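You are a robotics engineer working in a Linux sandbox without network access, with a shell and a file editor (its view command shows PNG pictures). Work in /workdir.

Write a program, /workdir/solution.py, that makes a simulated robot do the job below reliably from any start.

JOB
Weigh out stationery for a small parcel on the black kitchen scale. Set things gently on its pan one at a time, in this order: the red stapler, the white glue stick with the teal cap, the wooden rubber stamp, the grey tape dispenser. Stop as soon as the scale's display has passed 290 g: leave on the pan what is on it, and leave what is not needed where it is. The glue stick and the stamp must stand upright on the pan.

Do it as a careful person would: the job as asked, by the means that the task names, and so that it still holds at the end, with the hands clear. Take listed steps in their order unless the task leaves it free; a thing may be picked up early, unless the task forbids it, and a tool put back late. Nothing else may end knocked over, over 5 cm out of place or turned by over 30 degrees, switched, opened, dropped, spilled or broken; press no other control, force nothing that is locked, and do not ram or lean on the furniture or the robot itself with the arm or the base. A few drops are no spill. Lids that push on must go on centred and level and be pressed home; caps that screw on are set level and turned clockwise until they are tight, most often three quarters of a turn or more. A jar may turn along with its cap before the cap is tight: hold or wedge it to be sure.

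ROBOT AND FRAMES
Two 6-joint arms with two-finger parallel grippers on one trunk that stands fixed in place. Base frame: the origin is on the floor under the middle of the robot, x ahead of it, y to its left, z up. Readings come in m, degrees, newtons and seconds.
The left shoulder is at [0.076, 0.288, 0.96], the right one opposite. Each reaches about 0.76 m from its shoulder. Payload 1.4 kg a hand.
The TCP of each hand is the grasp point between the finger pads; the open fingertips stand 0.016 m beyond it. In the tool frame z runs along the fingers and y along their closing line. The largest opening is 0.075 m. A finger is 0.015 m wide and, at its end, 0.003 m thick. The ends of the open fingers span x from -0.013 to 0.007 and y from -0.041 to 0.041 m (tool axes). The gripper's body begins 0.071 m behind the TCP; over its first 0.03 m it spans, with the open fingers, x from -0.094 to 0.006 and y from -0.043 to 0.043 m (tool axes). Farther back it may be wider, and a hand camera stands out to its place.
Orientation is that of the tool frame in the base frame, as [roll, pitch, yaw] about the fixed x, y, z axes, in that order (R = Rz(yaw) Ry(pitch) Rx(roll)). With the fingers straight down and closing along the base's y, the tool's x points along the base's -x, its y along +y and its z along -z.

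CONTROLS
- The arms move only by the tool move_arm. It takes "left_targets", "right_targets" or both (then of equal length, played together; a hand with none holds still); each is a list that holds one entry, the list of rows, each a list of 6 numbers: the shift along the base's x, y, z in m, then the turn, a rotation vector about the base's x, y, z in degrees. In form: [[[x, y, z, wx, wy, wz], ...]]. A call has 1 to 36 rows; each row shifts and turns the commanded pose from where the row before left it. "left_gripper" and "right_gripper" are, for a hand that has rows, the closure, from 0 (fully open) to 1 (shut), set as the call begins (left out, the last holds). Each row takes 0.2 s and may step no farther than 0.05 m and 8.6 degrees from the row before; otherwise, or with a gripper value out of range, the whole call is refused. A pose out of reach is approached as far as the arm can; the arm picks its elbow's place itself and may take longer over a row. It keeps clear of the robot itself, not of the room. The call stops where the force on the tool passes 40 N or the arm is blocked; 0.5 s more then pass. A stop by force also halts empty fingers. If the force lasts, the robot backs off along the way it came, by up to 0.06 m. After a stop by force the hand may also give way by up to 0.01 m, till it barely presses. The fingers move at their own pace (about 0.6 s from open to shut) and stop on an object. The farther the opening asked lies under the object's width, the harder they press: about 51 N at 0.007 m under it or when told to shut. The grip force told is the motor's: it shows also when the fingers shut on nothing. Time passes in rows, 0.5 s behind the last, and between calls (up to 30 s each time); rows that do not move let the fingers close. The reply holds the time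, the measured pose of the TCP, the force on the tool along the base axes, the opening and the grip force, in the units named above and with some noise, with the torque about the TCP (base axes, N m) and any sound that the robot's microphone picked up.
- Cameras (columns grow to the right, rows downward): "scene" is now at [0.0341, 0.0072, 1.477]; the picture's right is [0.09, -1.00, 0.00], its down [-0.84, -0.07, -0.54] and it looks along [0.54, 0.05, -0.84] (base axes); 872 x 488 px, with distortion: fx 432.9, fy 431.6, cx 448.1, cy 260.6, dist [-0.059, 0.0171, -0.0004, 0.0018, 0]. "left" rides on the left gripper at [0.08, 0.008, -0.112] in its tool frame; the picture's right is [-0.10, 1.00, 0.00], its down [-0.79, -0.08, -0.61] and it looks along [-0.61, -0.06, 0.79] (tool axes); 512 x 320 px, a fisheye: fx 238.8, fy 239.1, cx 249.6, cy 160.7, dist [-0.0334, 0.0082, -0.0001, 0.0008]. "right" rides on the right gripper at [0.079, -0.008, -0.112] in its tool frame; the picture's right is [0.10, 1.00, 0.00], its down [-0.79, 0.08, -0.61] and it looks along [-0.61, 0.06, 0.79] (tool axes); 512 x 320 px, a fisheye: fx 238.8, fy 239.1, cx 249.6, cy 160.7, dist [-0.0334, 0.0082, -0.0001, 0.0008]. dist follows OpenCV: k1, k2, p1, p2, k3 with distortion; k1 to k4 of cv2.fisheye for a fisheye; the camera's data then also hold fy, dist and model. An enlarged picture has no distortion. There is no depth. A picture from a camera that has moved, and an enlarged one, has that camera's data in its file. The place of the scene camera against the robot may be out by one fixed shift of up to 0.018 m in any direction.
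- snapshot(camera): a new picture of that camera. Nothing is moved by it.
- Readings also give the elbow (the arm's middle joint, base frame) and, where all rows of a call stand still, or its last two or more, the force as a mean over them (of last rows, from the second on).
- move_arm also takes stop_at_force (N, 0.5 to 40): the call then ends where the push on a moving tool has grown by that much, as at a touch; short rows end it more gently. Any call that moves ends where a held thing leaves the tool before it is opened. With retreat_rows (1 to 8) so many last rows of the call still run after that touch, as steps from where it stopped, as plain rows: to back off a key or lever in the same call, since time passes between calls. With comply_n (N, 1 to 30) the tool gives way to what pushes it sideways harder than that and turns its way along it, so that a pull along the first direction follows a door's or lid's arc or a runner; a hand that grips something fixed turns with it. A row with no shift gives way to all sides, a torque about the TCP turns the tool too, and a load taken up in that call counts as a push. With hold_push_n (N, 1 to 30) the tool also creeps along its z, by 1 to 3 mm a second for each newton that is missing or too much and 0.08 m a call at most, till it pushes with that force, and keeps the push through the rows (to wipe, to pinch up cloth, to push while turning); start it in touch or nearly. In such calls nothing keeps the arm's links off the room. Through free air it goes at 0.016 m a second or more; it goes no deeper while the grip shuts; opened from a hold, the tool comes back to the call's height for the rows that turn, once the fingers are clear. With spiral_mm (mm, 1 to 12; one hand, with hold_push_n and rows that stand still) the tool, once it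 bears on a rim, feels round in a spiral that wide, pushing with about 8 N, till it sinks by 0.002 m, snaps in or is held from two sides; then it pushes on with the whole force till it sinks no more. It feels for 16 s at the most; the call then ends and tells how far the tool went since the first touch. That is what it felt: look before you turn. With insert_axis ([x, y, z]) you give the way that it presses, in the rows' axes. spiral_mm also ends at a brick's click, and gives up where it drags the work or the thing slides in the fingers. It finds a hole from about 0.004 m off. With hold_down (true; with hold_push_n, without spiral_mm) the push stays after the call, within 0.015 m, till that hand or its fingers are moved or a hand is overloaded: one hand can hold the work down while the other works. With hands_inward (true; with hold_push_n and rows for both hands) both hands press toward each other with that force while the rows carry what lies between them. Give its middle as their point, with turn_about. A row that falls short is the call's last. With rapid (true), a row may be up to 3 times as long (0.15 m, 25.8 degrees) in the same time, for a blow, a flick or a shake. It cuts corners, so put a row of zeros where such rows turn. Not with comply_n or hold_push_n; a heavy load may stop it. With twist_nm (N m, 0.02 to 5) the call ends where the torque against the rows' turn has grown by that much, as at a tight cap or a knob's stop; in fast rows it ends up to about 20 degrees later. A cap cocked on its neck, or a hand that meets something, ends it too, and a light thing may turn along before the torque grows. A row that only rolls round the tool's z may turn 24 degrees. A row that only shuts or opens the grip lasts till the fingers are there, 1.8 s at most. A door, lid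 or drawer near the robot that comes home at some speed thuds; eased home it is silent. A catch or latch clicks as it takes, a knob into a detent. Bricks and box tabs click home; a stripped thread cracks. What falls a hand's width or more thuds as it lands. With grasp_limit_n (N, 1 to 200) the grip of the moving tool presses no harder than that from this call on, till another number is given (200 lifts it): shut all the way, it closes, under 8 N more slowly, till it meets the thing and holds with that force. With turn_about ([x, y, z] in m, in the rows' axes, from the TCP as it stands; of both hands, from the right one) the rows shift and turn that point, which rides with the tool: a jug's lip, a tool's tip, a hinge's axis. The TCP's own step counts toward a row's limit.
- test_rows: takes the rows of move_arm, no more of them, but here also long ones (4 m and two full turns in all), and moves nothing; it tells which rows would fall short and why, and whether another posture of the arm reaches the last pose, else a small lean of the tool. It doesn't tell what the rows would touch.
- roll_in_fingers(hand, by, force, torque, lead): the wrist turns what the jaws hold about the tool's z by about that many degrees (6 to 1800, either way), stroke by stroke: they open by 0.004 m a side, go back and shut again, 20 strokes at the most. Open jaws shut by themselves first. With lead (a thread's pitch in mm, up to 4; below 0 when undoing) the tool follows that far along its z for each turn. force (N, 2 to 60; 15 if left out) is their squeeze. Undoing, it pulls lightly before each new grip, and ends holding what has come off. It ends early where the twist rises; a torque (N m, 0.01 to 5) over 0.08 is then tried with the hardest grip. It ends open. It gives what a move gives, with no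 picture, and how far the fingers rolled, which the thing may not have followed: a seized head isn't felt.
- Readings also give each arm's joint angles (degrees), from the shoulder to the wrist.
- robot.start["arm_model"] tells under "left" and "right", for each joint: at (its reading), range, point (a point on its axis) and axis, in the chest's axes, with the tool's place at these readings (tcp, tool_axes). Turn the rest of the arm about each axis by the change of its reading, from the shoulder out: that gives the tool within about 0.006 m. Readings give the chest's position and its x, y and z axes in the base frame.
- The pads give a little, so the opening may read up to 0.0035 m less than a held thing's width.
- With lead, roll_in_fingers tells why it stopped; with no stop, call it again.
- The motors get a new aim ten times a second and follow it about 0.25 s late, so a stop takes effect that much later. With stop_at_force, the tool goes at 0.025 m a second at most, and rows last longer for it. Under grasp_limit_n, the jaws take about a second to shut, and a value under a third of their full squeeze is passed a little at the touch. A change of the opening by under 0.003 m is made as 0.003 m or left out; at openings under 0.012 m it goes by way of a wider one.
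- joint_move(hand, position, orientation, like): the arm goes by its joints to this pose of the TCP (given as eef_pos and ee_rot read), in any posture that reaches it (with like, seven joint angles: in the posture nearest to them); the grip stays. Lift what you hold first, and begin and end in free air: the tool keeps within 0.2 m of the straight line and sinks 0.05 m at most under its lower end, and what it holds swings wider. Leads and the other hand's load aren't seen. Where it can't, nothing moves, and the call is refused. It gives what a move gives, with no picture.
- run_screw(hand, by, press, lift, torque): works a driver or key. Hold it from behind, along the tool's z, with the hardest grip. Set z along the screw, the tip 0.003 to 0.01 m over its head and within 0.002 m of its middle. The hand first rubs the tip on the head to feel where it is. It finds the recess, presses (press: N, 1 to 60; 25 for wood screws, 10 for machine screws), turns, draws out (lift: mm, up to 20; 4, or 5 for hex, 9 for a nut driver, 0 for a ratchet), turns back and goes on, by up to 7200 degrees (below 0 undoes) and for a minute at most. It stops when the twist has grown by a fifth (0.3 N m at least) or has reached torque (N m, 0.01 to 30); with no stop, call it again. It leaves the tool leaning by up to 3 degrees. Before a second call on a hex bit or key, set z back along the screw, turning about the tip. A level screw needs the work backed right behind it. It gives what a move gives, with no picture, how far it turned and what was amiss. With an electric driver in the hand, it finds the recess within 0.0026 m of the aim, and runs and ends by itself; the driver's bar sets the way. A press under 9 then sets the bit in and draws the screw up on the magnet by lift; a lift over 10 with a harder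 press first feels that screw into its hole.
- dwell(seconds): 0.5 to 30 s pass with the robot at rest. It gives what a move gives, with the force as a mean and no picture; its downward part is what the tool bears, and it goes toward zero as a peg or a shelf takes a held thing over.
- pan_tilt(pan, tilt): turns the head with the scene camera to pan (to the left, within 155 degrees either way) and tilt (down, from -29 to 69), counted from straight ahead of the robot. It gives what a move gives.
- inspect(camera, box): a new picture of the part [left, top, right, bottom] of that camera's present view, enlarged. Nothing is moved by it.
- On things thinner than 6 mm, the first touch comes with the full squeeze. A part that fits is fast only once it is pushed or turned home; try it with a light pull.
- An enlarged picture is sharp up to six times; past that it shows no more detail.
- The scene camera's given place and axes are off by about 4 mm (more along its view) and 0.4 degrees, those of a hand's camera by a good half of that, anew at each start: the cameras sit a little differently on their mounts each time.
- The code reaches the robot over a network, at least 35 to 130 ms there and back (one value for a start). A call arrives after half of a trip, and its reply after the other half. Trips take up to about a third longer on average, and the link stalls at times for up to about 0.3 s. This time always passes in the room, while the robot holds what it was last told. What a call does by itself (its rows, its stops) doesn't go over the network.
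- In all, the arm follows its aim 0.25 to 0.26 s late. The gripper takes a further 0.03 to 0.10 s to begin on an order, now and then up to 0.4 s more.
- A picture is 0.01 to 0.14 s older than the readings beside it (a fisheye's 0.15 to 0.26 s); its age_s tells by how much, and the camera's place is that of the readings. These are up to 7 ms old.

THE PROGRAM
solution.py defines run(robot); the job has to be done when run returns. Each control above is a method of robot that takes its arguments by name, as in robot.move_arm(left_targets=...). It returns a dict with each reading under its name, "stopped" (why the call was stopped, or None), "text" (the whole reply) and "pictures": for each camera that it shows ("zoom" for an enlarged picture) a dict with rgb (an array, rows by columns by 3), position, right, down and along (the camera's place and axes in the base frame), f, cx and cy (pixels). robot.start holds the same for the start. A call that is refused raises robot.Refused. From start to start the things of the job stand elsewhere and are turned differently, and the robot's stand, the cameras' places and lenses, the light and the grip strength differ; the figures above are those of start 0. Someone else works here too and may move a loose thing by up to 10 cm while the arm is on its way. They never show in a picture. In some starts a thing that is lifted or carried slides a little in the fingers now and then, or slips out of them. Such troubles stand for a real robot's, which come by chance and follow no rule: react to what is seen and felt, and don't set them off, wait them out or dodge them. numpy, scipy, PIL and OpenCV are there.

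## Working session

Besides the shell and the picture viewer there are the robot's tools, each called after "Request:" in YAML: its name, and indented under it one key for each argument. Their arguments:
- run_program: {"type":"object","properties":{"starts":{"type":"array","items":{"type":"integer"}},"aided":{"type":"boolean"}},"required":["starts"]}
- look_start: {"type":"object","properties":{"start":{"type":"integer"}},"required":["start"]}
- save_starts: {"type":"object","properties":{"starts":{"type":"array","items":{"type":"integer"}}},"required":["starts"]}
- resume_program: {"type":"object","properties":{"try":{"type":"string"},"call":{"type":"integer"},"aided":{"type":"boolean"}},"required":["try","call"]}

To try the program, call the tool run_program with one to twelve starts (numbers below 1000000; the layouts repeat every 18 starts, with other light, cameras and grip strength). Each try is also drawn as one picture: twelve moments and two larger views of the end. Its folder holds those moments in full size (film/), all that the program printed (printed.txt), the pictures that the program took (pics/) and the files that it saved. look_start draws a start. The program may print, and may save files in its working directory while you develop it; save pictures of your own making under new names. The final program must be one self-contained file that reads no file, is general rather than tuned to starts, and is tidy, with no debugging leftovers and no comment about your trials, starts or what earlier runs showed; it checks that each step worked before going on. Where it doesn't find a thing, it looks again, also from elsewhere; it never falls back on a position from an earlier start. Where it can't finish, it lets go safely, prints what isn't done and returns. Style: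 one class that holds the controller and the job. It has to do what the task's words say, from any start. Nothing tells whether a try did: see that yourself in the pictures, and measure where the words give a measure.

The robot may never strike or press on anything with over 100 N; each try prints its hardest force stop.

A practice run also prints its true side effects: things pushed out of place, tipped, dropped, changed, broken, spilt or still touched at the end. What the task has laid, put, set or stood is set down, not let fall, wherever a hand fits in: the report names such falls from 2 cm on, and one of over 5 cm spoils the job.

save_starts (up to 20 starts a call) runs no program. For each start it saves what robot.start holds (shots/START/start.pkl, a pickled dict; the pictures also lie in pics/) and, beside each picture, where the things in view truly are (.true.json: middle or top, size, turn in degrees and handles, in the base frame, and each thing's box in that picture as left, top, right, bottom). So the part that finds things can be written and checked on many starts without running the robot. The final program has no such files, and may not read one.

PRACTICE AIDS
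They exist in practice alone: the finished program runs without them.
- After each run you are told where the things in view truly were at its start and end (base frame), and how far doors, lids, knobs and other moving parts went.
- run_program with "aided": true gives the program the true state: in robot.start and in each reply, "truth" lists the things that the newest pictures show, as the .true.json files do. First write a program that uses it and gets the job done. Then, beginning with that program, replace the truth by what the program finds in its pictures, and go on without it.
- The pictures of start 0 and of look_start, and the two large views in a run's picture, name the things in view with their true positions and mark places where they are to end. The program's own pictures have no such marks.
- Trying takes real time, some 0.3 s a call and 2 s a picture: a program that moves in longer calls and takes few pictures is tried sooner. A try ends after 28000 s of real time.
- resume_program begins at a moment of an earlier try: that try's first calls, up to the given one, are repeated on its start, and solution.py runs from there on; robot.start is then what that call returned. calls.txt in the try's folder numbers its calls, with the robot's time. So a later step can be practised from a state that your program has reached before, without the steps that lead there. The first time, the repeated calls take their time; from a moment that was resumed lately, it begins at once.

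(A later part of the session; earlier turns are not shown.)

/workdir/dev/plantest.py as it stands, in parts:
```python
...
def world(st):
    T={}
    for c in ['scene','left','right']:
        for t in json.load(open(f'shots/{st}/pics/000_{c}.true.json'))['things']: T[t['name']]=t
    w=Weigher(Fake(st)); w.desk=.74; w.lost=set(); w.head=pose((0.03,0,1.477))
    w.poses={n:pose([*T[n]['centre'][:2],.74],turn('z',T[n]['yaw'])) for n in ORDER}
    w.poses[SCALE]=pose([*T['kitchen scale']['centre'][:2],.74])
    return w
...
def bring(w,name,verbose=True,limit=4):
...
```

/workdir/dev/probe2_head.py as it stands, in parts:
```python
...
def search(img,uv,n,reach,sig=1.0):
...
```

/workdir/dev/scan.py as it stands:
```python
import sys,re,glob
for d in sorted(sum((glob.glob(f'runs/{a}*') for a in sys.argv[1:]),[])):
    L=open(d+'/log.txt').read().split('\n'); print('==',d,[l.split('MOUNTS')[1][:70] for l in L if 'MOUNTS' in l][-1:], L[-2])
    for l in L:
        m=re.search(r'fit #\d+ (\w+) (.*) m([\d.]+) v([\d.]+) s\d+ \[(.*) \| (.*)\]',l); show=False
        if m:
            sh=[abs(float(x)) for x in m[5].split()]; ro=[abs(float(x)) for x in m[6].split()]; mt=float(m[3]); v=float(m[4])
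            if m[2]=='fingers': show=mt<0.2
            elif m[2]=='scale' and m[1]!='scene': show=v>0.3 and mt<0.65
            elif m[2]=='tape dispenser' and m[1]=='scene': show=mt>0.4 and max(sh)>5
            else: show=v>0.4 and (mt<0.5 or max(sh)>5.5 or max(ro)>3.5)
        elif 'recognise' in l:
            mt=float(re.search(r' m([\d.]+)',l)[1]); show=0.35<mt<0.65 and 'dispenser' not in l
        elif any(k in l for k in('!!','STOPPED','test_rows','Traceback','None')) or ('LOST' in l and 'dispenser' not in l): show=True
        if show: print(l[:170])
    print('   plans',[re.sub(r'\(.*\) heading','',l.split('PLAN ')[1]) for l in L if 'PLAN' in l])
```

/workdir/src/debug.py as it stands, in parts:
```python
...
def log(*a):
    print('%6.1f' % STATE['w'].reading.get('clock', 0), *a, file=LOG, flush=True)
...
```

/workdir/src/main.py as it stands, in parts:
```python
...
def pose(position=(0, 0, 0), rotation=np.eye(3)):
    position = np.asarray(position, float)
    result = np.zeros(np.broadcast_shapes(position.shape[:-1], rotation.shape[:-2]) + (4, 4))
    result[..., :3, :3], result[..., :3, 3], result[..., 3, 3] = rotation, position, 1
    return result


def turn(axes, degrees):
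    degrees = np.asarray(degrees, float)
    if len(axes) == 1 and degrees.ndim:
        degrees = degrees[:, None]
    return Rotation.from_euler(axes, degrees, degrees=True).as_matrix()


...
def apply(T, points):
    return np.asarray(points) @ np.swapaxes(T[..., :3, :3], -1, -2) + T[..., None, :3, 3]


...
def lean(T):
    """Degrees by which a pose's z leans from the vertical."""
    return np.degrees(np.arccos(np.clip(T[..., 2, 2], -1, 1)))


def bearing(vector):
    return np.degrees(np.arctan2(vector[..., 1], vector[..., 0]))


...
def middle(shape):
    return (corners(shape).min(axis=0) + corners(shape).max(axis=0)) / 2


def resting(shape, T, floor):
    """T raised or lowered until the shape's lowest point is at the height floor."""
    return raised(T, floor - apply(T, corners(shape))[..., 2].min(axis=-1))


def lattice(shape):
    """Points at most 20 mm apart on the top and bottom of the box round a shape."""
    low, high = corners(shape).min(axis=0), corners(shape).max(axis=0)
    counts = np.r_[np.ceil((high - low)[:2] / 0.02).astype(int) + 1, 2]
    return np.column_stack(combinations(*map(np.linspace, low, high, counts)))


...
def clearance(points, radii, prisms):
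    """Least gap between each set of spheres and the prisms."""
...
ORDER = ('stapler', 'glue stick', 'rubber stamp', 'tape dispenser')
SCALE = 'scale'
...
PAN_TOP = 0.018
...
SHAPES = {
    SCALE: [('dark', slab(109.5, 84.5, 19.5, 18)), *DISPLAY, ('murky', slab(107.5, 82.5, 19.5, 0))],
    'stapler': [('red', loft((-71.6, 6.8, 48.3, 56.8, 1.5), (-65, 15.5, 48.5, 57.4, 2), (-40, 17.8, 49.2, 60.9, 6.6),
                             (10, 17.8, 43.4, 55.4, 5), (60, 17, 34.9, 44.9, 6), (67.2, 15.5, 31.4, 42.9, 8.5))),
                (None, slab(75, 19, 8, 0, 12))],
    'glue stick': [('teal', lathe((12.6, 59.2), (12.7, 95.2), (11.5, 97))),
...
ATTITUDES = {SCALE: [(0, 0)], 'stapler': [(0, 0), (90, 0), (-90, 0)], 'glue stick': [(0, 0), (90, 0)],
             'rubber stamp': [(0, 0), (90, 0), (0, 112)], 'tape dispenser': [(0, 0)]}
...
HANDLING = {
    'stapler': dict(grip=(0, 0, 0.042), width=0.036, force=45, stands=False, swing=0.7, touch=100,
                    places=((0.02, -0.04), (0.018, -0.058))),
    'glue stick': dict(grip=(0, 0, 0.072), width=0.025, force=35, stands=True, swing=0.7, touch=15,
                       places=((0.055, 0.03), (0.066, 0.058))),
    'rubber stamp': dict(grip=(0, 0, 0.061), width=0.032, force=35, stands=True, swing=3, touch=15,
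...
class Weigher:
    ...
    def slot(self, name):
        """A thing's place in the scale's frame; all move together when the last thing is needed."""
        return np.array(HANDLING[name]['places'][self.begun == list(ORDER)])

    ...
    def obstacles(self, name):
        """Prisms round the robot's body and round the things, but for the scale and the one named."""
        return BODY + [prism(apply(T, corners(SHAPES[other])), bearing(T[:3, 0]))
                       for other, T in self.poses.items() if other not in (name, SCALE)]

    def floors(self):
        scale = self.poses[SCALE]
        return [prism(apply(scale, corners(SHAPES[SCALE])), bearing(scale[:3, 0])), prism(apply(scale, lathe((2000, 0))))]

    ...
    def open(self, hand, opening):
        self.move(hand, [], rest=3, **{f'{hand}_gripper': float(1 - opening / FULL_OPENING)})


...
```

View /workdir/runs/012_start456791/film.png

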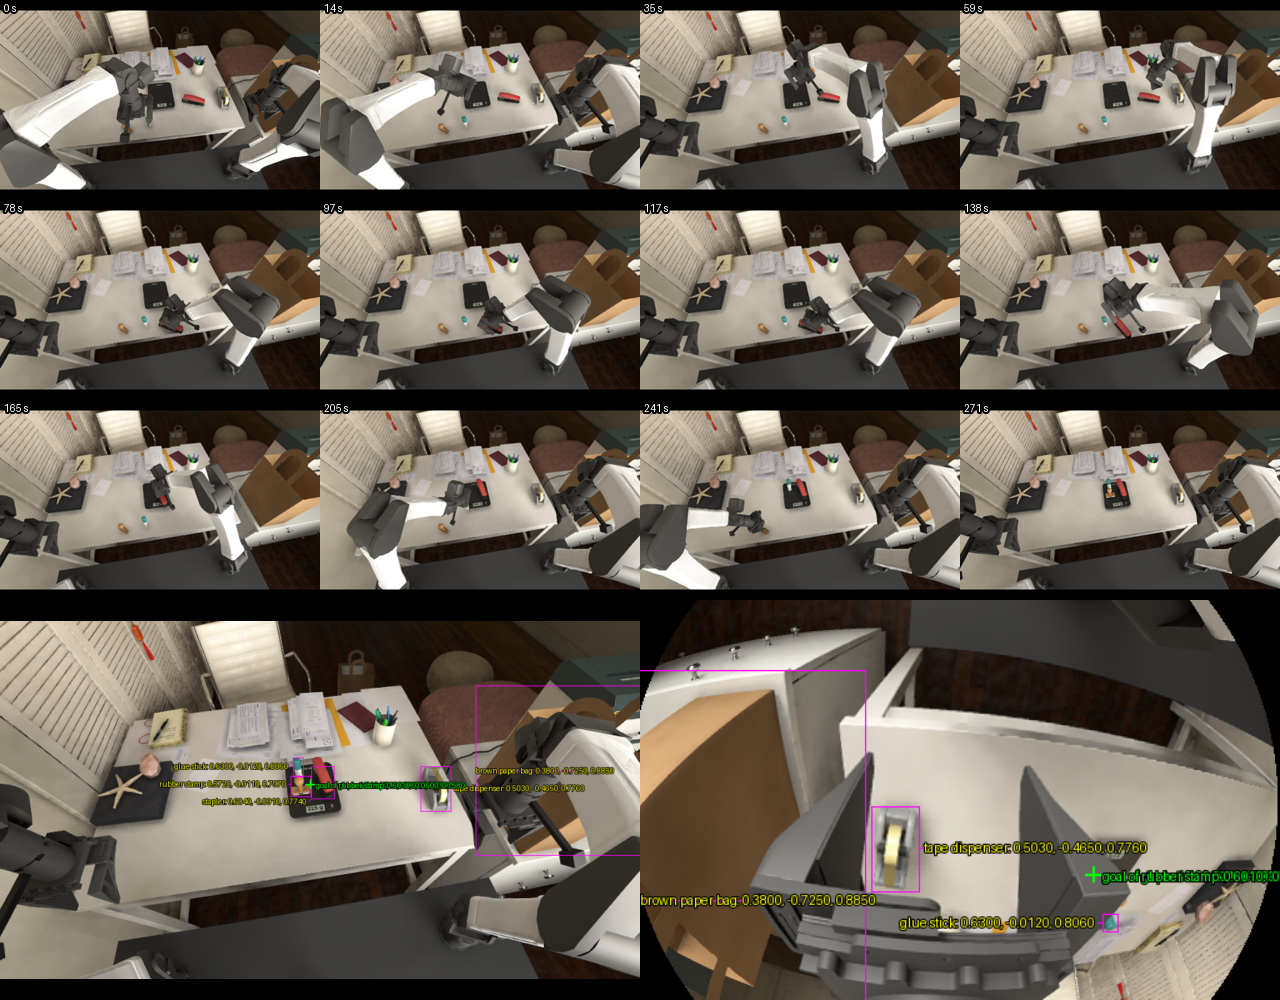

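```bash
cd /workdir && for s in 20004 123457; do echo == $s; grep -v "fit #" runs/012_start$s/log.txt | grep -v recognise | grep -v MAKE_SURE | grep -B7 -A9 '!! deliver' | cut -c1-170; done; python3 dev/scan.py 012 | grep -v "glue stick m" | grep -v "scene rubber stamp m0.[56]" | cut -c1-200 | head -70
```

```text
== 20004
  67.7    move right 1 [ 455. -255.  806.] miss [0.3 0.1 -2.0 | -0.2 -0.1 0.1] w 35.3 f 43 F [-0.5, -0.4, -4.3]
  68.7    move right 1 [ 453. -256.  807.] miss [-1.1 -1.1 -1.2 | -0.2 0.4 -0.0] w 35.3 f 43 F [2.1, -0.4, -4.6]
  69.7    move right 1 [ 457. -254.  808.] miss [2.0 0.5 -0.0 | -0.2 -0.4 -0.1] w 35.3 f 43 F [3.9, -0.6, -3.8]
  69.7    sight right 7 error [-5.5 -4.5 13.6 | 1.2 -1.5 1.6] change [-1.7 0.6 -0.3 | -0.1 0.0 0.0]
  69.7   carry (0.455 -0.255 0.754 yaw 82 lean 0.7)  -> scale (0.018 -0.040 0.018 yaw -0 lean 0.0) 19 top 36
  69.7    STOPPED stopped in row 10 (right hand): the held thing left the tool; the commanded pose is now the measured one
  72.7    move right 10 [ 475. -232.  847.] miss [0.0 0.0 0.0 | 0.0 0.0 0.0] w 11.5 f 0 F [3.4, -0.1, -0.5]
  72.7 !! deliver the stapler is not in the fingers
  74.3    move right 0 [ 475. -233.  847.] miss [0.0 -0.6 0.0 | 0.0 0.1 -0.1] w 60.0 f 0 F [-1.0, 0.2, 0.0]
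  75.7    move right 1 [ 474. -233.  925.] miss [-0.5 -0.1 -2.6 | -0.0 0.3 -0.1] w 60.0 f 0 F [0.1, -0.3, -2.2]
  79.1    move right 1 [ 200. -389. 1003.] miss [0.2 1.5 3.1 | -0.2 -0.3 0.3] w 74.9 f 0 F [2.1, -0.7, 0.9]
  79.1 SURVEY
  79.1   find stapler 
  79.1 TAKE stapler
  79.1 PLAN stapler right (0.457 -0.249 0.751 yaw 76 lean 0.1) heading 76 tilt 30 0.1s
  83.8    move right 1 [ 457. -251.  926.] miss [-0.3 -1.4 -0.5 | -0.6 0.2 -0.2] w 74.9 f 0 F [-3.6, -0.1, -0.4]
  83.8 CLOSE_IN right stapler
== 123457
  64.3    move right 1 [ 521. -228.  799.] miss [-3.3 -0.4 -4.2 | -0.1 1.0 -0.1] w 35.2 f 40 F [2.2, 1.6, -4.9]
  65.3    move right 1 [ 522. -228.  800.] miss [-2.6 -0.5 -2.7 | -0.1 0.8 0.2] w 35.2 f 40 F [1.6, 1.1, -5.3]
  66.3    move right 1 [ 525. -227.  803.] miss [0.8 0.7 0.8 | 0.2 -0.2 -0.2] w 35.2 f 40 F [1.8, 0.0, -3.2]
  66.3    sight right 6 error [2.5 -2.4 3.9 | -0.2 2.6 3.5] change [0.0 0.0 0.0 | 0.0 0.0 0.0]
  66.3   carry (0.525 -0.226 0.763 yaw -13 lean 0.4)  -> scale (0.018 -0.040 0.018 yaw 0 lean 0.0) 14 top 36
  66.3    STOPPED stopped in row 10 (right hand): the held thing left the tool; the commanded pose is now the measured one
  69.5    move right 14 [ 547. -149.  835.] miss [0.0 0.0 0.0 | 0.0 0.0 0.0] w 2.0 f 0 F [0.2, -0.4, 2.2]
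  69.5 !! deliver the stapler is not in the fingers
  71.0    move right 0 [ 547. -149.  835.] miss [0.2 -0.5 0.3 | 0.0 0.0 0.0] w 60.3 f 0 F [1.1, 0.0, -0.4]
  72.6    move right 1 [ 546. -151.  919.] miss [-1.3 -1.2 -4.7 | -0.2 0.6 -0.1] w 60.3 f 0 F [0.0, -0.3, -2.4]
  76.2    move right 1 [ 202. -389. 1004.] miss [2.1 0.6 4.2 | -0.1 -0.8 0.1] w 75.0 f 0 F [1.6, -0.7, 1.3]
  76.2 SURVEY
  76.2   find stapler 
  76.2 TAKE stapler
  76.2 PLAN stapler right (0.525 -0.183 0.748 yaw -11 lean 0.4) heading -11 tilt 25 0.1s
  80.7    move right 1 [ 525. -183.  925.] miss [0.2 0.3 1.6 | 0.8 -0.1 0.1] w 75.0 f 0 F [-6.0, -2.6, -1.1]
  80.7 CLOSE_IN right stapler
== runs/012_start123457 [' [array([0., 5., 0.]), array([-0.7,  0.2,  1.1])] [array([ 1.2,  0.1, ']  189.3 END cpu 19
  29.0     fit #23 left scale m0.58 v1.00 s98 [-6.3 9.5 9.1 | -0.2 1.5 0.3]
  66.3    STOPPED stopped in row 10 (right hand): the held thing left the tool; the commanded pose is now the measured one
  69.5 !! deliver the stapler is not in the fingers
   plans ['stapler right  -12 tilt 25 0.1s', 'stapler right  -11 tilt 25 0.1s', 'glue stick left  -45 tilt 45 0.5s', 'rubber stamp left  -90 tilt 30 0.4s']
== runs/012_start20004 [' [array([ 0.7, -0.7,  1.8]), array([-0.9,  3.4, -0.4])] [array([ 0.9, ']  213.1 END cpu 24
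  69.7     fit #58 right stapler m0.83 v0.85 s108 [6.0 -0.2 8.2 | -0.0 -0.3 -0.0]
  69.7    STOPPED stopped in row 10 (right hand): the held thing left the tool; the commanded pose is now the measured one
  72.7 !! deliver the stapler is not in the fingers
 140.8     fit #125 left scale m0.57 v0.61 s50 [1.5 2.5 -1.8 | -0.1 -0.4 -0.1]
 171.6     fit #152 left rubber stamp m0.97 v1.00 s130 [-2.3 -2.2 -0.9 | -0.9 0.4 -4.3]
   plans ['stapler right  83 tilt 30 0.1s', 'stapler right  76 tilt 30 0.1s', 'glue stick left  -45 tilt 45 0.8s', 'rubber stamp left  -105 tilt 35 0.6s']
== runs/012_start234568 [' [array([ 2.1,  1. , -3.7]), array([ 2. , -0.7, -0.1])] [array([-1.3, ']  184.9 END cpu 20
   plans ['stapler right  82 tilt 20 0.1s', 'glue stick right  60 tilt 35 0.6s', 'rubber stamp left  -75 tilt 30 0.5s']
== runs/012_start31415 [' [array([-0.2, -0.9,  3.3]), array([-2.1,  1.5,  0.9])] [array([ 1.2, ']  234.7 END cpu 31
  52.2     fit #35 right scale m0.61 v1.00 s70 [-11.7 11.8 9.3 | 1.2 -0.7 0.7]
  68.9     fit #58 right stapler m0.70 v0.79 s83 [-1.4 -0.3 -0.3 | -0.0 -3.8 -0.3]
  78.9     fit #65 right stapler m0.76 v0.82 s95 [1.0 0.0 2.9 | 0.0 -4.5 0.0]
  89.5     fit #76 scene display m0.00 v1.00 s0 [0.0 0.0 0.0 | 0.0 0.0 0.0]
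  89.5    display scene None
 119.3     fit #105 right stapler m0.57 v0.79 s69 [1.9 -0.2 -1.5 | -0.1 38.6 -0.1]
 119.3     fit #105 right stapler m0.59 v0.80 s72 [2.8 -0.1 -0.5 | -0.2 25.0 -0.2]
 119.3     fit #105 right stapler m0.59 v0.80 s72 [2.9 -0.1 -0.4 | -0.2 12.2 -0.2]
 119.3     fit #105 right stapler m0.60 v0.81 s73 [3.2 -0.1 -0.2 | -0.2 -11.3 -0.1]
 119.3     fit #105 right stapler m0.09 v0.85 s8 [-2.8 1.9 -0.2 | 1.9 3.5 1.1]
 119.3     fit #105 right stapler m0.18 v0.82 s22 [9.5 -0.4 2.1 | 1.2 -22.7 1.0]
 119.3     fit #105 right scale m0.61 v0.60 s51 [1.4 1.6 6.3 | 0.3 -3.9 0.5]
 162.9     fit #154 left scale m0.58 v0.44 s30 [-7.2 -0.2 -4.8 | 0.2 -0.3 0.5]
 216.5     fit #208 left rubber stamp m0.39 v0.79 s50 [3.7 -1.5 -1.2 | -6.6 22.7 4.5]
 216.5     fit #208 left rubber stamp m0.41 v0.78 s52 [2.5 -1.4 -0.4 | -6.3 9.4 4.7]
 216.5     fit #208 left rubber stamp m0.40 v0.78 s52 [1.4 -1.4 -0.4 | -5.9 -1.9 4.8]
 216.5     fit #208 left rubber stamp m0.56 v0.80 s79 [-0.3 -0.0 0.8 | -0.3 -11.6 -0.4]
 216.5     fit #208 left rubber stamp m0.56 v0.80 s80 [-0.5 0.0 0.9 | -0.3 -24.3 -0.4]
 216.5     fit #208 left rubber stamp m0.56 v0.80 s79 [-0.7 0.0 0.9 | -0.5 -39.0 -0.5]
 219.8     fit #211 left rubber stamp m0.40 v0.78 s50 [3.1 -1.3 -2.7 | -6.6 24.0 4.3]
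 219.8     fit #211 left rubber stamp m0.39 v0.80 s50 [-0.3 -1.0 3.7 | -7.6 18.5 -9.2]
 219.8     fit #211 left rubber stamp m0.40 v0.80 s52 [-0.8 -0.9 3.7 | -7.9 7.0 -7.8]
 219.8     fit #211 left rubber stamp m0.58 v0.80 s82 [-0.4 0.0 0.5 | 0.0 -11.6 0.0]
 219.8     fit #211 left rubber stamp m0.58 v0.80 s82 [-0.5 0.0 0.6 | 0.0 -24.3 -0.0]
 219.8     fit #211 left rubber stamp m0.30 v0.79 s35 [-5.2 -0.1 8.7 | -3.8 0.0 -0.7]
 219.8     fit #211 left scale m0.56 v0.81 s139 [0.9 -2.5 0.3 | -0.1 0.3 -0.2]
 226.6     fit #223 left rubber stamp m0.42 v0.75 s53 [3.7 -1.2 -4.9 | -6.0 23.7 4.5]
 226.6     fit #223 left rubber stamp m0.43 v0.75 s53 [2.8 -1.3 -3.8 | -6.0 9.8 4.7]
 226.6     fit #223 left rubber stamp m0.42 v0.75 s53 [1.9 -1.3 -2.9 | -5.7 -2.0 4.8]
 226.6     fit #223 left rubber stamp m0.59 v0.79 s83 [-0.5 0.0 0.6 | 0.1 -11.3 -0.0]
 226.6     fit #223 left rubber stamp m0.59 v0.79 s82 [-0.7 0.0 0.7 | 0.1 -24.1 -0.1]
 226.6     fit #223 left rubber stamp m0.31 v0.86 s48 [-12.3 2.1 15.9 | 1.5 -4.8 -4.2]
   plans ['stapler right  70 tilt 35 0.1s', 'stapler right  30 tilt 35 0.1s', 'glue stick left  -30 tilt 55 1.5s', 'rubber stamp left  -75 tilt 40 0.8s']
== runs/012_start345679 [' [array([-1.5, -1.1,  1.1]), array([ 1.2,  3.3, -0.1])] [array([ 0.9, ']  177.3 END cpu 20
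  57.1     fit #37 right scale m0.61 v1.00 s150 [-1.1 0.4 1.6 | 0.2 0.2 -0.0]
   plans ['stapler right  0 tilt 20 0.0s', 'glue stick right  30 tilt 20 0.3s', 'rubber stamp left  -90 tilt 35 0.4s']
== runs/012_start456791 [' [array([ 1.9, -0.1,  0.3]), array([-1.9,  3.1,  2.2])] [array([ 0.2, ']  267.7 END cpu 34
  75.5     fit #61 right stapler m0.58 v0.76 s67 [-1.5 0.1 -2.4 | -0.1 36.7 -0.0]
  75.5     fit #61 right stapler m0.59 v0.77 s68 [-0.9 0.1 -1.4 | 0.2 23.0 -0.1]
  75.5     fit #61 right stapler m0.59 v0.77 s68 [-0.6 0.1 -1.0 | 0.1 10.6 -0.1]
  75.5     fit #61 right stapler m0.59 v0.79 s71 [0.0 0.1 -0.1 | 0.1 -12.0 -0.2]
  75.5     fit #61 right stapler m0.49 v0.80 s60 [-1.1 0.2 2.4 | -0.2 -21.3 -0.2]
  75.5     fit #61 right stapler m0.01 v0.68 s1 [-2.4 -0.2 -1.0 | -0.2 3.7 -0.1]
  75.5     fit #61 right scale m0.22 v0.81 s28 [-1.6 2.7 -5.6 | -0.1 2.3 -0.2]
  93.9     fit #99 right stapler m0.53 v0.75 s60 [-2.0 -0.0 -3.4 | 0.0 6.1 0.2]
  93.9     fit #99 right stapler m0.53 v0.74 s60 [-2.5 -0.1 -4.0 | -0.1 45.3 0.3]
  93.9     fit #99 right stapler m0.54 v0.75 s61 [-1.7 -0.1 -3.1 | -0.1 31.5 0.3]
  93.9     fit #99 right stapler m0.54 v0.75 s61 [-1.3 -0.1 -2.8 | -0.1 19.1 0.3]
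  93.9     fit #99 right stapler m0.54 v0.76 s62 [-1.0 -0.1 -2.4 | -0.2 7.7 0.3]
  93.9     fit #99 right stapler m0.55 v0.76 s63 [-0.6 -0.1 -2.0 | -0.1 -3.7 0.4]
  93.9     fit #99 right stapler m0.43 v0.78 s51 [-0.7 -0.1 0.2 | 0.1 -13.8 0.1]
  93.9     fit #99 right stapler m0.40 v0.83 s51 [3.0 -0.8 4.4 | 0.3 -22.6 0.9]
 119.9     fit #122 right stapler m0.55 v0.75 s63 [-1.9 -0.2 -2.6 | -0.1 36.6 -0.4]
 119.9     fit #122 right stapler m0.55 v0.77 s64 [-1.3 -0.2 -1.8 | -0.1 22.8 -0.5]
 119.9     fit #122 right stapler m0.57 v0.77 s66 [-0.8 -0.2 -1.1 | -0.1 10.7 -0.5]
```

```bash
cd /workdir && cat > dev/swing.py <<'EOF'
import sys,re,glob
for d in sorted(sum((glob.glob(f'runs/{a}*') for a in sys.argv[2:]),[])):
    L=open(d+'/log.txt').read().split('\n'); out=''; on=False; seen=set()
    for l in L:
        m=re.search(r'PLAN (.*) (left|right) .* yaw (\S+) .* heading (\S+) tilt (\S+)',l)
        if m:
            name=m[1]; on=False
            if sys.argv[1] in name: out+=' || flip%d t%s:'%(abs((float(m[3])-float(m[4])+180)%360-180)>90, m[5])
        if 'DELIVER' in l: on=True
        if 'RELEASE' in l or '!!' in l: on=False
        m=re.search(r'fit #(\d+) (left|right) (.*) m([\d.]+) v([\d.]+) s\d+ \[(.*) \| (.*)\]',l)
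        if m and on and m[3]==name and sys.argv[1] in name and m[1] not in seen:
            seen.add(m[1]); s=m[6].split(); out+=' %s,%s/%s'%(s[0].split('.')[0],s[2].split('.')[0],m[7].split()[1])
    print(d[9:].ljust(12),out.replace('-0,','0,').replace('-0/','0/'))
EOF
python3 dev/swing.py stapler 010 011 012; cat dev/plantest.py
```

```text
start0        || flip1 t35: 0,0/0.1 0,0/-0.0 0,0/-0.5 0,0/-0.0
start1        || flip1 t30: 0,0/-0.1 0,0/0.0 0,0/-0.1 0,0/-0.1
start13       || flip0 t25: -1,-1/-0.5 0,0/0.2 0,0/0.4 0,0/0.3
start16       || flip1 t40: 0,0/0.1 0,0/0.1 0,0/-0.2 0,0/-0.2
start3        || flip1 t20: -1,-2/-0.2 0,0/-0.1 0,0/0.0 0,0/-0.0
start8        || flip0 t20: -1,-2/-0.8 0,0/-0.1 0,0/0.1 2,0/1.0
start104      || flip1 t25: 0,-1/0.1 0,0/-0.0 0,0/-0.1 0,0/0.2
start205      || flip0 t20: 0,0/-0.0 0,0/-0.0 0,0/-0.0 0,0/-0.0
start306      || flip1 t35: -1,-1/-0.2 0,0/0.6 0,0/-0.8 0,0/-0.0
start407      || flip1 t20: -1,0/0.3 0,0/0.1 0,0/-0.2 0,0/-0.1
start508      || flip1 t20: 0,0/-0.2 0,0/-0.1 0,0/0.0
start609      || flip1 t20: 0,-1/-0.0 0,0/-0.1 0,1/-4.2 0,0/-0.2 0,0/0.0
start710      || flip0 t15: -1,-1/-0.3 0,0/-0.3 0,0/-0.1
start811      || flip1 t30: 0,0/0.2 0,0/-0.7 0,0/-0.1 0,0/-0.0
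start123457   || flip0 t25: -1,-1/-0.3 || flip0 t25: -2,-1/-0.2 0,0/0.3 0,0/0.4
start20004    || flip0 t30: 6,8/-0.3 || flip0 t30: 1,0/2.4 0,1/-2.1 0,0/-0.3 0,0/-0.1
start234568   || flip0 t20: 0,-1/-0.4 0,0/0.5 0,0/-0.5 0,0/-0.2
start31415    || flip1 t35: -1,0/-3.8 0,0/-0.0 1,2/-4.5 0,0/-0.0 0,0/0.1 0,0/-0.1 1,2/-2.7 || flip1 t35: 2,0/0.1 0,0/-0.3 0,0/-0.1 0,0/-0.0 0,0/-0.0
start345679   || flip0 t20: 0,0/-0.1 0,0/-0.1 0,0/-0.0 0,0/-0.0
start456791   || flip1 t30: 0,-1/0.0 0,0/0.1 0,0/-0.3 -2,-3/6.1 || flip1 t35: 0,0/-0.4 1,4/-5.8 0,0/-0.2 0,0/-0.0 || flip1 t35: -1,0/-3.8 0,0/-1.0 0,0/-0.1 0,0/0.1 0,0/0.2
start47112    || flip0 t30: 3,7/-0.7 0,0/-0.0 0,0/0.0 0,0/0.2 0,0/-0.0
start567892   || flip0 t20: 0,0/-0.3 0,0/0.0 0,0/-0.0 0,0/0.3
start58321    || flip1 t30: 1,0/0.3 0,2/-3.7 0,0/-0.4 0,0/-0.0
start678913   || flip0 t20: 0,0/-0.0 0,0/-0.0 0,0/-0.0 0,0/-0.0
start69990    || flip0 t30: 2,2/4.5 -1,0/-1.6 -2,-1/-2.9 0,0/0.1
start789124   || flip1 t20: -2,0/-0.5 7,18/-0.3 0,0/-0.1 0,0/-2.9
import pickle,json,time,sys
exec(open('src/head.py').read()+open('src/cls.py').read())
np.set_printoptions(precision=3,suppress=True,linewidth=200)
class Fake:
    Refused=KeyError
    def __init__(s,st): s.start=pickle.load(open(f'shots/{st}/start.pkl','rb'))
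    def test_rows(s,**k): return {'text':''}
def world(st):
    T={}
    for c in ['scene','left','right']:
        for t in json.load(open(f'shots/{st}/pics/000_{c}.true.json'))['things']: T[t['name']]=t
    w=Weigher(Fake(st)); w.desk=.74; w.lost=set(); w.head=pose((0.03,0,1.477))
    w.poses={n:pose([*T[n]['centre'][:2],.74],turn('z',T[n]['yaw'])) for n in ORDER}
    w.poses[SCALE]=pose([*T['kitchen scale']['centre'][:2],.74])
    return w
def describe(w,hand,T):
    z=T[:3,2]; y=T[:3,1]; head=bearing(np.cross(y,UP)); f=turn('z',head)[:,0]
    return 'h%4.0f t%3.0f s%.1f'%(head,np.degrees(np.arctan2(z@f,-z[2])),w.strain(hand,T,0))
def bring(w,name,verbose=True,limit=4):
    out=[]
    for trip in range(limit):
        t=time.time()
        try: hand,grasp=w.plan(name)
        except RuntimeError as e: out.append('FAIL '+name); return False,out
        t=time.time()-t
        w.hold=inverse(grasp)@w.poses[name]
        goal,route=w.plan_carrying(hand,name,None)
        low=apply(route@w.hold,corners(SHAPES[name]))[...,2].min(1)-w.desk
        w.poses[name]=goal; L=inverse(w.poses[SCALE])@goal
        out.append('%s %s>%s (%3.0f,%3.0f,%4.0f) z%2.0f %.1fs'%(hand[0],describe(w,hand,grasp),describe(w,hand,goal@inverse(w.hold)),L[0,3]*1e3,L[1,3]*1e3,bearing(L[:3,0]),low.max()*1e3,t))
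        if w.is_placed(name): return True,out
    out.append('LOOP '+name); return False,out
if __name__=='__main__':
  for st in map(int,sys.argv[1:]) if sys.argv[1:] else range(18):
    w=world(st); o=[]
    for n in ORDER[:3]:
        w.begun.append(n); o+=bring(w,n)[1]
    print('%2d'%st,' | '.join(o),[len(w.viewpoints(h,w.poses[SCALE][:3,3])) for h in HANDS],flush=True)
```

```bash
cd /workdir && awk '/DELIVER/{n++} n==1' runs/012_start789124/log.txt | grep -v "scene " | head -30 | cut -c1-170; python3 dev/swing.py glue 010 011 012;  python3 dev/swing.py stamp 010 011 012
```

```text
  64.7 DELIVER
  65.9    move right 1 [ 430. -333.  795.] miss [-5.8 0.2 -5.8 | 0.2 1.4 -0.0] w 35.0 f 41 F [-0.3, 1.2, -4.4]
  66.9    move right 1 [ 435. -333.  799.] miss [-0.7 0.3 -1.8 | -0.1 0.5 -0.0] w 35.0 f 40 F [-3.2, 0.0, -4.5]
  67.9    move right 1 [ 436. -334.  802.] miss [0.3 -0.6 0.9 | -0.0 -0.1 -0.1] w 35.0 f 40 F [3.7, 0.8, -3.3]
  67.9    recognise #58 tape dispenser at [ 495. -500.  772.] m0.44 v0.64 s55 (0.488 -0.476 0.746 yaw -165 lean 0.2)
  67.9    recognise #59 tape dispenser at [255. 365. 772.] m0.00 v1.00 s1 (0.226 0.345 0.746 yaw -170 lean 0.0)
  67.9   find tape dispenser LOST
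  67.9     fit #60 right stapler m0.74 v0.75 s84 [-2.2 -0.1 -0.9 | -0.0 -0.5 -0.3]
  67.9     fit #60 right scale m0.86 v0.82 s57 [0.9 -0.8 -0.4 | -0.2 -0.1 -0.2]
  67.9    sight right 7 error [3.4 -6.6 7.5 | 2.4 -0.3 -1.0] change [-0.3 0.7 -0.0 | 0.0 -0.0 0.1]
  67.9   carry (0.438 -0.334 0.762 yaw 159 lean 0.6)  -> scale (0.018 -0.040 0.018 yaw 180 lean 0.0) 14 top 36
  72.9    move right 14 [ 530. -242.  826.] miss [-0.2 -7.6 4.6 | -0.7 -0.5 0.0] w 35.4 f 43 F [-4.5, -1.6, 0.0]
  72.9   find tape dispenser LOST
  72.9     fit #63 right stapler m0.79 v0.79 s95 [7.2 -0.4 18.8 | -0.0 -0.3 -1.0]
  72.9     fit #63 right scale m0.97 v0.85 s116 [0.8 2.7 1.5 | 0.1 -0.2 0.2]
  72.9    sight right 8 error [3.1 -11.6 7.1 | 2.2 0.4 -1.2] change [-0.8 -2.5 -1.3 | -0.1 0.1 -0.2]
  72.9   carry (0.531 -0.246 0.764 yaw -179 lean 1.4)  -> scale (0.018 -0.040 0.018 yaw 180 lean 0.0) 3 top 36
  74.8    move right 3 [ 532. -229.  838.] miss [1.2 5.2 -4.2 | 0.6 0.2 0.2] w 35.4 f 43 F [-5.8, -2.3, -1.8]
  74.8   find tape dispenser LOST
  74.8     fit #66 right stapler m0.80 v0.80 s97 [-0.0 0.1 0.7 | 0.2 -0.1 -0.2]
  74.8     fit #66 right scale m0.98 v0.88 s135 [0.1 -0.2 0.3 | -0.0 -0.0 -0.0]
  74.8    sight right 9 error [3.1 -11.6 7.1 | 2.2 0.4 -1.2] change [-0.0 0.1 -0.3 | 0.0 0.0 0.0]
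  74.8   carry (0.533 -0.229 0.777 yaw -180 lean 0.4)  -> scale (0.018 -0.040 0.018 yaw 180 lean 0.0) 3 top 36
  74.8 LOWER right
  76.6    move right 1 [ 530. -234.  830.] miss [-0.7 1.0 0.1 | 0.1 0.2 0.1] w 35.2 f 42 F [-0.4, 0.9, -0.8]
  77.6    move right 1 [ 531. -234.  828.] miss [0.2 0.5 0.1 | 0.2 -0.0 0.2] w 35.2 f 42 F [0.9, 1.7, 0.5]
  78.5    move right 1 [ 531. -234.  827.] miss [0.4 0.7 0.9 | 0.1 -0.2 -0.1] w 35.2 f 42 F [-4.0, -0.5, 1.8]
  78.5     fit #74 right stapler m0.82 v0.78 s96 [-0.3 0.2 0.7 | 0.2 -2.9 0.8]
  78.5 RELEASE right
  80.2    move right 0 [ 531. -235.  827.] miss [0.5 0.3 1.1 | 0.1 -0.3 -0.1] w 75.0 f 0 F [-0.8, -0.2, 0.7]
start0        || flip0 t45: 0,0/-0.2 0,-1/-0.5 0,0/-0.0 0,0/-0.4 0,0/0.0
start1        || flip1 t40: -1,-3/-0.4 0,-1/-0.9 0,0/-0.4 0,0/-0.2
start13       || flip0 t40: 0,0/0.5 0,0/-0.7 0,0/-0.4 0,0/0.1
start16       || flip0 t60: -1,-1/-0.3 0,0/-0.6 0,0/-0.2 0,0/-0.0 0,0/0.2
start3        || flip0 t35: -2,-2/-0.3 0,0/-0.1 0,0/-0.1 0,0/-0.1 0,0/0.1
start8        || flip0 t25: 0,0/0.5 2,1/-0.2 0,0/0.3 0,0/0.1
start104      || flip0 t35: 0,0/0.5 0,0/-0.4 0,-1/1.2 0,0/-0.2
start205      || flip0 t20: -1,0/-0.1 0,1/0.4 0,0/0.1 0,0/0.0
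start306      || flip1 t45: 0,1/0.0 1,-2/-1.7 0,0/-0.3 0,0/-0.1 0,0/-0.1
start407      || flip0 t40: -1,-1/-0.4 0,0/-0.2 0,0/0.2 0,0/-0.1
start508      || flip0 t30: 0,0/0.3 0,0/0.1 0,0/-0.3 0,0/0.1 0,0/0.1
start609      || flip1 t30: -2,-1/-0.0 0,0/-0.2 0,0/-0.2 0,0/-0.3
start710      || flip1 t25: 0,0/0.5 0,0/0.1 0,0/-0.1 0,0/-0.0
start811      || flip1 t40: 0,0/-0.1 0,0/-0.5 0,-1/-0.5 0,0/-0.2
start123457   || flip0 t45: 0,0/0.3 0,-1/-1.5 0,-1/-0.7 0,0/-0.2
start20004    || flip0 t45: 0,0/-0.1 0,0/0.1 3,0/-1.1 0,0/-0.4
start234568   || flip0 t35: -2,-1/0.1 0,0/-0.0 0,0/0.2 0,0/-0.0 0,0/0.0
start31415    || flip1 t55: -1,0/0.1 0,0/0.4 0,0/-0.2 0,0/0.1 0,0/-1.7
start345679   || flip0 t20: -1,0/0.1 0,0/0.3 0,0/0.3 0,1/0.2
start456791   || flip0 t50: 0,0/0.2 0,0/-0.5 0,0/-0.4 0,0/-0.4 0,0/-0.8
start47112    || flip0 t45: 0,0/-0.1 0,0/-0.1 0,0/-1.2 0,0/-0.4
start567892   || flip1 t40: 0,0/0.6 0,0/-0.7 0,0/0.1 0,0/0.1 0,0/0.1
start58321    || flip0 t40: -1,-1/-1.1 0,0/-0.4 0,0/-0.1 0,0/-0.5
start678913   || flip0 t25: -2,-1/-0.3 0,0/-0.1 0,0/0.2 0,0/-0.3
start69990    || flip0 t45: 0,0/-0.1 0,0/-0.2 0,0/-0.7 0,0/-0.6
start789124   || flip0 t30: 0,1/-0.1 0,0/-0.2 0,1/-0.1 0,0/0.1 0,0/0.3
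start0        || flip1 t40: -2,0/-0.8 0,0/0.6 0,0/0.1 0,0/0.3
start1        || flip0 t30: 0,0/-0.6 0,0/-0.1 0,0/0.1 0,0/0.3
start13       || flip1 t30: 0,-1/0.2 0,0/0.4 0,0/0.6 0,0/-0.6 0,0/0.3
start16       || flip0 t45: 0,-1/-0.9 0,0/-0.1 0,0/0.8 0,1/-0.3 -1,1/1.3 0,0/1.1
start3        || flip1 t30: 0,0/-0.3 0,0/0.0 0,0/0.6 0,0/-0.1 0,0/0.1
start8        || flip0 t10: -1,-1/-0.2 0,0/-0.2 0,0/0.1 0,0/0.5 0,0/0.4
start104      || flip0 t35: -2,-2/-0.7 0,0/0.2 0,0/0.0 0,0/0.5
start205      || flip1 t35: 0,-1/-0.0 0,0/0.1 0,0/0.8 0,0/-0.4 0,0/0.3
start306      || flip1 t40: 0,-2/0.3 0,0/0.1 0,0/-0.1 0,0/0.2
start407      || flip1 t30: -1,-1/-0.5 0,0/1.1 0,0/-0.3 0,0/0.1
start508      || flip0 t25: 0,-1/-1.3 0,0/-0.1 0,0/-0.2 0,0/0.4 0,0/0.1
start609      || flip1 t25: 0,-1/-0.5 0,0/0.2 0,0/0.6 0,0/0.0 0,0/-0.2
start710      || flip1 t30: 0,-1/-1.3 0,0/0.1 0,0/0.4 0,0/0.9 0,0/0.5
start811      || flip1 t35: 0,-1/-0.2 0,0/0.1 0,0/-0.1 0,0/0.3
start123457   || flip1 t30: 0,0/0.0 0,0/-0.5 0,0/1.2 0,0/-0.3 0,0/0.4
start20004    || flip0 t35: 0,0/-0.7 0,0/0.1 0,0/0.3 -1,1/0.9 -1,0/1.2
start234568   || flip0 t30: -1,-1/-0.5 0,0/0.1 0,0/0.5 0,0/-0.3 0,0/0.4
start31415    || flip1 t40: 0,0/-0.1 0,0/0.5 0,0/0.0 0,0/0.1 0,0/0.4
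start345679   || flip1 t35: 0,-1/-0.5 0,0/0.1 0,0/0.8 0,0/-0.5 0,0/-0.4
start456791   || flip1 t40: -1,-1/-0.5 0,0/1.0 0,0/-0.2 0,0/0.4 0,0/0.4
start47112    || flip1 t40: 0,-1/-1.3 0,0/0.2 0,1/0.6 0,0/1.0 0,0/0.7
start567892   || flip0 t25: 0,-1/-0.8 0,0/-0.1 0,0/0.4 0,0/-0.2 0,0/0.3
start58321    || flip1 t35: 1,-1/0.0 0,0/-0.1 0,0/-0.0 0,0/0.1
start678913   || flip1 t35: 0,-2/0.2 0,0/-0.4 0,0/0.8 0,0/-0.3 0,0/0.1
start69990    || flip0 t35: -1,-2/-0.9 0,0/-0.0 0,1/0.6 0,0/0.6 0,0/0.8
start789124   || flip0 t25: 0,-1/-0.6 0,0/0.2 0,0/0.8 0,0/-0.2 0,0/0.1
```

```bash
cd /workdir && cat dev/ed.py && cat > dev/plantest2.py <<'EOF'
import sys
mode=sys.argv[1]; N=int(sys.argv[2]); verbose=len(sys.argv)>3
sys.argv=sys.argv[:1]
exec(open('dev/plantest.py').read().split("if __name__")[0])
def clear(w,name,T,gap=0.01,scale=True):
    P=apply(T,lattice(SHAPES[name]))
    obs=w.obstacles(name)[3:]+(w.floors()[:1] if scale else [])
    P=P.copy(); P[:,2]=np.minimum(P[:,2],w.desk+0.01) if scale else P[:,2]
    return clearance(P,0,obs)>gap and P[:,0].min()>0.235 and P[:,1].min()>-0.55
def placed(w,names):
    for n in names:
        w.begun.append(n); w.poses[n]=w.poses[SCALE]@pose([*w.slot(n),PAN_TOP])
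res=[]
for i in range(N):
    rng=np.random.default_rng(i); st=i%18; w=world(st)
    if mode=='moved':
        k=rng.integers(3); name=ORDER[k]; placed(w,ORDER[:k]); T0=w.poses[name]
        while True:
            a=rng.uniform(0,360); T=pose(T0[:3,3]+turn('z',a)[:,0]*rng.uniform(0.04,0.1),turn('z',rng.uniform(-30,30))@T0[:3,:3])
            if clear(w,name,T,0.02): break
    elif mode=='scale':
        T0=w.poses[SCALE]; name=None
        for _ in range(999):
            a=rng.uniform(0,360); w.poses[SCALE]=pose(T0[:3,3]+turn('z',a)[:,0]*rng.uniform(0.04,0.1),turn('z',rng.uniform(-20,20)))
            if all(clear(w,n,w.poses[n]) for n in ORDER): break
        o=[];ok=True
        for n in ORDER[:3]:
            w.begun.append(n); a,b=bring(w,n); o+=b; ok&=a
        res.append((ok,len(o)-2))
        if not ok or verbose: print(i,st,w.poses[SCALE][:2,3],' | '.join(o),flush=True)
        continue
    else:
        k={'glue':1,'stamp':2,'stapler':0}[mode.split('_')[0]]; name=ORDER[k]; placed(w,ORDER[:k]); T0=w.poses[name]
        while True:
            att=ATTITUDES[name][rng.integers(1,len(ATTITUDES[name]))]; R=turn('z',rng.uniform(0,360))@turn('xy',att)
            if mode.endswith('_pan'):
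                c=apply(w.poses[SCALE],[[rng.uniform(-.06,.08),rng.uniform(-.02,.07),0]])[0]
                T=resting(SHAPES[name],pose(c-R@middle(SHAPES[name]),R),w.desk+PAN_TOP)
                if clear(w,name,T,0.002,False): break
            else:
                c=T0[:3,3]+(w.poses[SCALE][:3,3]-T0[:3,3])*rng.uniform(0,.8)+np.r_[rng.normal(0,.04,2),0]
                T=resting(SHAPES[name],pose(c-R@middle(SHAPES[name]),R),w.desk)
                if clear(w,name,T,0.002): break
    w.poses[name]=T; w.begun.append(name)
    ok,o=bring(w,name); res.append((ok,len(o)))
    if not ok or verbose: print(i,st,name,T[:2,3],'yaw %.0f'%bearing(T[:3,2 if lean(T)>45 and HANDLING[name]['stands'] else 0]),'sc',w.poses[SCALE][:2,3],' | '.join(o),flush=True)
res=np.array(res); print(mode,'ok',res[:,0].mean(),'legs',np.bincount(res[res[:,0]==1,1]))
EOF
(time python3 dev/plantest2.py moved 108) 2>&1 | cut -c1-220 | tail -30 & (time python3 dev/plantest2.py glue 72) 2>&1 | cut -c1-260 | tail -30; wait
```

```text
class Ed:
    def __init__(s,p): s.p=p; s.s=open(p).read()
    def rep(s,a,b,n=1):
        assert s.s.count(a)==n,(s.s.count(a),a); s.s=s.s.replace(a,b)
    def between(s,a,b,new):
        assert s.s.count(a)==1,(s.s.count(a),a); i=s.s.index(a); j=s.s.index(b,i+1); s.s=s.s[:i]+new+s.s[j:]
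    def save(s): open(s.p,'w').write(s.s)
57 3 stapler [ 0.621 -0.25 ] yaw -127 sc [ 0.51  -0.064] FAIL stapler
moved ok 0.9907407407407407 legs [  0 107]

real	0m50.692s
user	0m45.827s
sys	0m3.441s
7 7 glue stick [ 0.331 -0.125] yaw -92 sc [ 0.46  -0.159] FAIL glue stick
18 0 glue stick [0.473 0.059] yaw -101 sc [ 0.597 -0.05 ] FAIL glue stick
28 10 glue stick [0.34  0.029] yaw -72 sc [ 0.501 -0.05 ] FAIL glue stick
30 12 glue stick [0.415 0.053] yaw -168 sc [ 0.446 -0.05 ] FAIL glue stick
32 14 glue stick [0.477 0.112] yaw -151 sc [0.513 0.   ] FAIL glue stick
35 17 glue stick [0.406 0.013] yaw -146 sc [ 0.469 -0.1  ] FAIL glue stick
41 5 glue stick [0.407 0.017] yaw 32 sc [ 0.583 -0.05 ] FAIL glue stick
50 14 glue stick [0.364 0.046] yaw 55 sc [0.513 0.   ] FAIL glue stick
53 17 glue stick [ 0.272 -0.058] yaw 45 sc [ 0.469 -0.1  ] r h  45 t 40 s0.0>h  90 t 40 s0.0 (-144,  0, 180) z94 0.9s | r h  90 t 15 s0.0>h  90 t 15 s0.0 (-144,  0, 180) z16 1.0s | r h  90 t 15 s0.0>h  90 t 15 s0.0 (-144,  0, 180) z16 1.0s | r h  90 t 15 s0.0>
54 0 glue stick [0.472 0.07 ] yaw -10 sc [ 0.597 -0.05 ] FAIL glue stick
55 1 glue stick [ 0.43  -0.131] yaw 65 sc [ 0.56  -0.142] FAIL glue stick
71 17 glue stick [ 0.247 -0.058] yaw 33 sc [ 0.469 -0.1  ] l h-147 t  5 s0.0>h -90 t  5 s0.0 (-144,  0, 180) z16 0.4s | r h  90 t 15 s0.0>h  90 t 15 s0.0 (-144,  0, 180) z16 0.8s | r h  90 t 15 s0.0>h  90 t 15 s0.0 (-144,  0, 180) z16 0.8s | r h  90 t 15 s0.0>
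glue ok 0.8333333333333334 legs [ 0 40 17  3]

real	1m24.533s
user	1m19.780s
sys	0m2.487s
```

```bash
cd /workdir && cat > dev/map1.py <<'EOF'
import sys
name=ORDER_=sys.argv[1]; att=eval(sys.argv[2]); sys.argv=sys.argv[:1]
exec(open('dev/plantest.py').read().split("if __name__")[0])
for st,p in ((0,(0.36,0.0)),(0,(0.42,0.15)),(8,(0.38,0.15)),(7,(0.38,0.02))):
    row=''
    for yaw in range(0,360,30):
        w=world(st); k=ORDER.index(name)
        for n in ORDER[:k]: w.begun.append(n); w.poses[n]=w.poses[SCALE]@pose([*w.slot(n),PAN_TOP])
        if k==1: del w.poses['rubber stamp']
        R=turn('xy',att); R=turn('z',yaw-bearing(R[:,2]))@R
        w.poses[name]=resting(SHAPES[name],pose(np.r_[p,0]-R@middle(SHAPES[name]),R),w.desk); w.begun.append(name)
        ok,o=bring(w,name,limit=1)
        row+=' %d:%s'%(yaw,'PAN' if ok else 'up' if lean(w.poses[name])<10 else '--')+o[0][0]+o[0][9:12].strip()
    print(st,p,row,flush=True)
EOF
python3 dev/map1.py 'glue stick' '(90,0)' & (python3 dev/map1.py 'rubber stamp' '(90,0)' | sed 's/^/S1 /';  python3 dev/map1.py 'rubber stamp' '(0,112)' | sed 's/^/S2 /'); wait
```

```text
0 (0.36, 0.0)  0:--r5 30:PANl-15 60:PANl-20 90:PANl45 120:PANr-15 150:PANr-20 180:PANr20 210:PANl-20 240:PANl-15 270:PANr15 300:PANr-25 330:PANr-15
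0 (0.42, 0.15)  0:--l20 30:--l5 60:PANl-20 90:PANl-20 120:PANl35 150:PANl35 180:PANl35 210:PANl-20 240:PANl-20 270:PANl-15 300:--l5 330:--l20
8 (0.38, 0.15)  0:--l15 30:PANl-15 60:PANl-20 90:PANl30 120:PANl30 150:PANl25 180:PANl25 210:PANl25 240:PANl25 270:PANr30 300:PANr-30 330:--l15
7 (0.38, 0.02)  0:--r20 30:PANl15 60:PANl-20 90:PANl30 120:PANl30 150:PANr45 180:PANr45 210:PANr45 240:PANr45 270:PANr25 300:PANr40 330:PANr15
S1 0 (0.36, 0.0)  0:--l45 30:--r15 60:PANl-20 90:upl25 120:upl25 150:PANr-25 180:upl25 210:PANl-20 240:PANr50 270:PANr50 300:PANr-25 330:--r0
S1 0 (0.42, 0.15)  0:--l45 30:--l45 60:--l0 90:PANl-20 120:upl25 150:upl25 180:PANr50 210:PANl-25 240:PANl-20 270:PANr50 300:--l20 330:--l45
S1 8 (0.38, 0.15)  0:--l15 30:PANl-20 60:PANl-20 90:PANl25 120:PANl25 150:PANl25 180:PANl25 210:PANl25 240:PANl25 270:PANl-20 300:--l15 330:--l15
S1 7 (0.38, 0.02)  0:--r20 30:--r15 60:PANl-20 90:PANl30 120:PANl30 150:PANr35 180:PANr30 210:PANr30 240:PANr30 270:PANr30 300:PANr25 330:--l40
S2 0 (0.36, 0.0)  0:--l45 30:--r15 60:PANl-45 90:upl45 120:upl45 150:PANr-45 180:--r20 210:PANl-45 240:upr45 270:upr45 300:PANr-45 330:--r0
S2 0 (0.42, 0.15)  0:--l45 30:--l45 60:--l0 90:PANl-45 120:upl45 150:upl45 180:upl45 210:PANl-45 240:PANl-45 270:upr45 300:--l20 330:--l35
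S2 8 (0.38, 0.15)  0:--l15 30:--l15 60:PANl-45 90:PANl45 120:PANl45 150:PANl40 180:PANl45 210:PANl45 240:PANl40 270:PANr40 300:--l15 330:--l15
S2 7 (0.38, 0.02)  0:--r20 30:--r15 60:PANl-45 90:PANl50 120:PANl50 150:PANr45 180:PANr45 210:PANr45 240:PANr45 270:PANr40 300:PANr40 330:--l35
```

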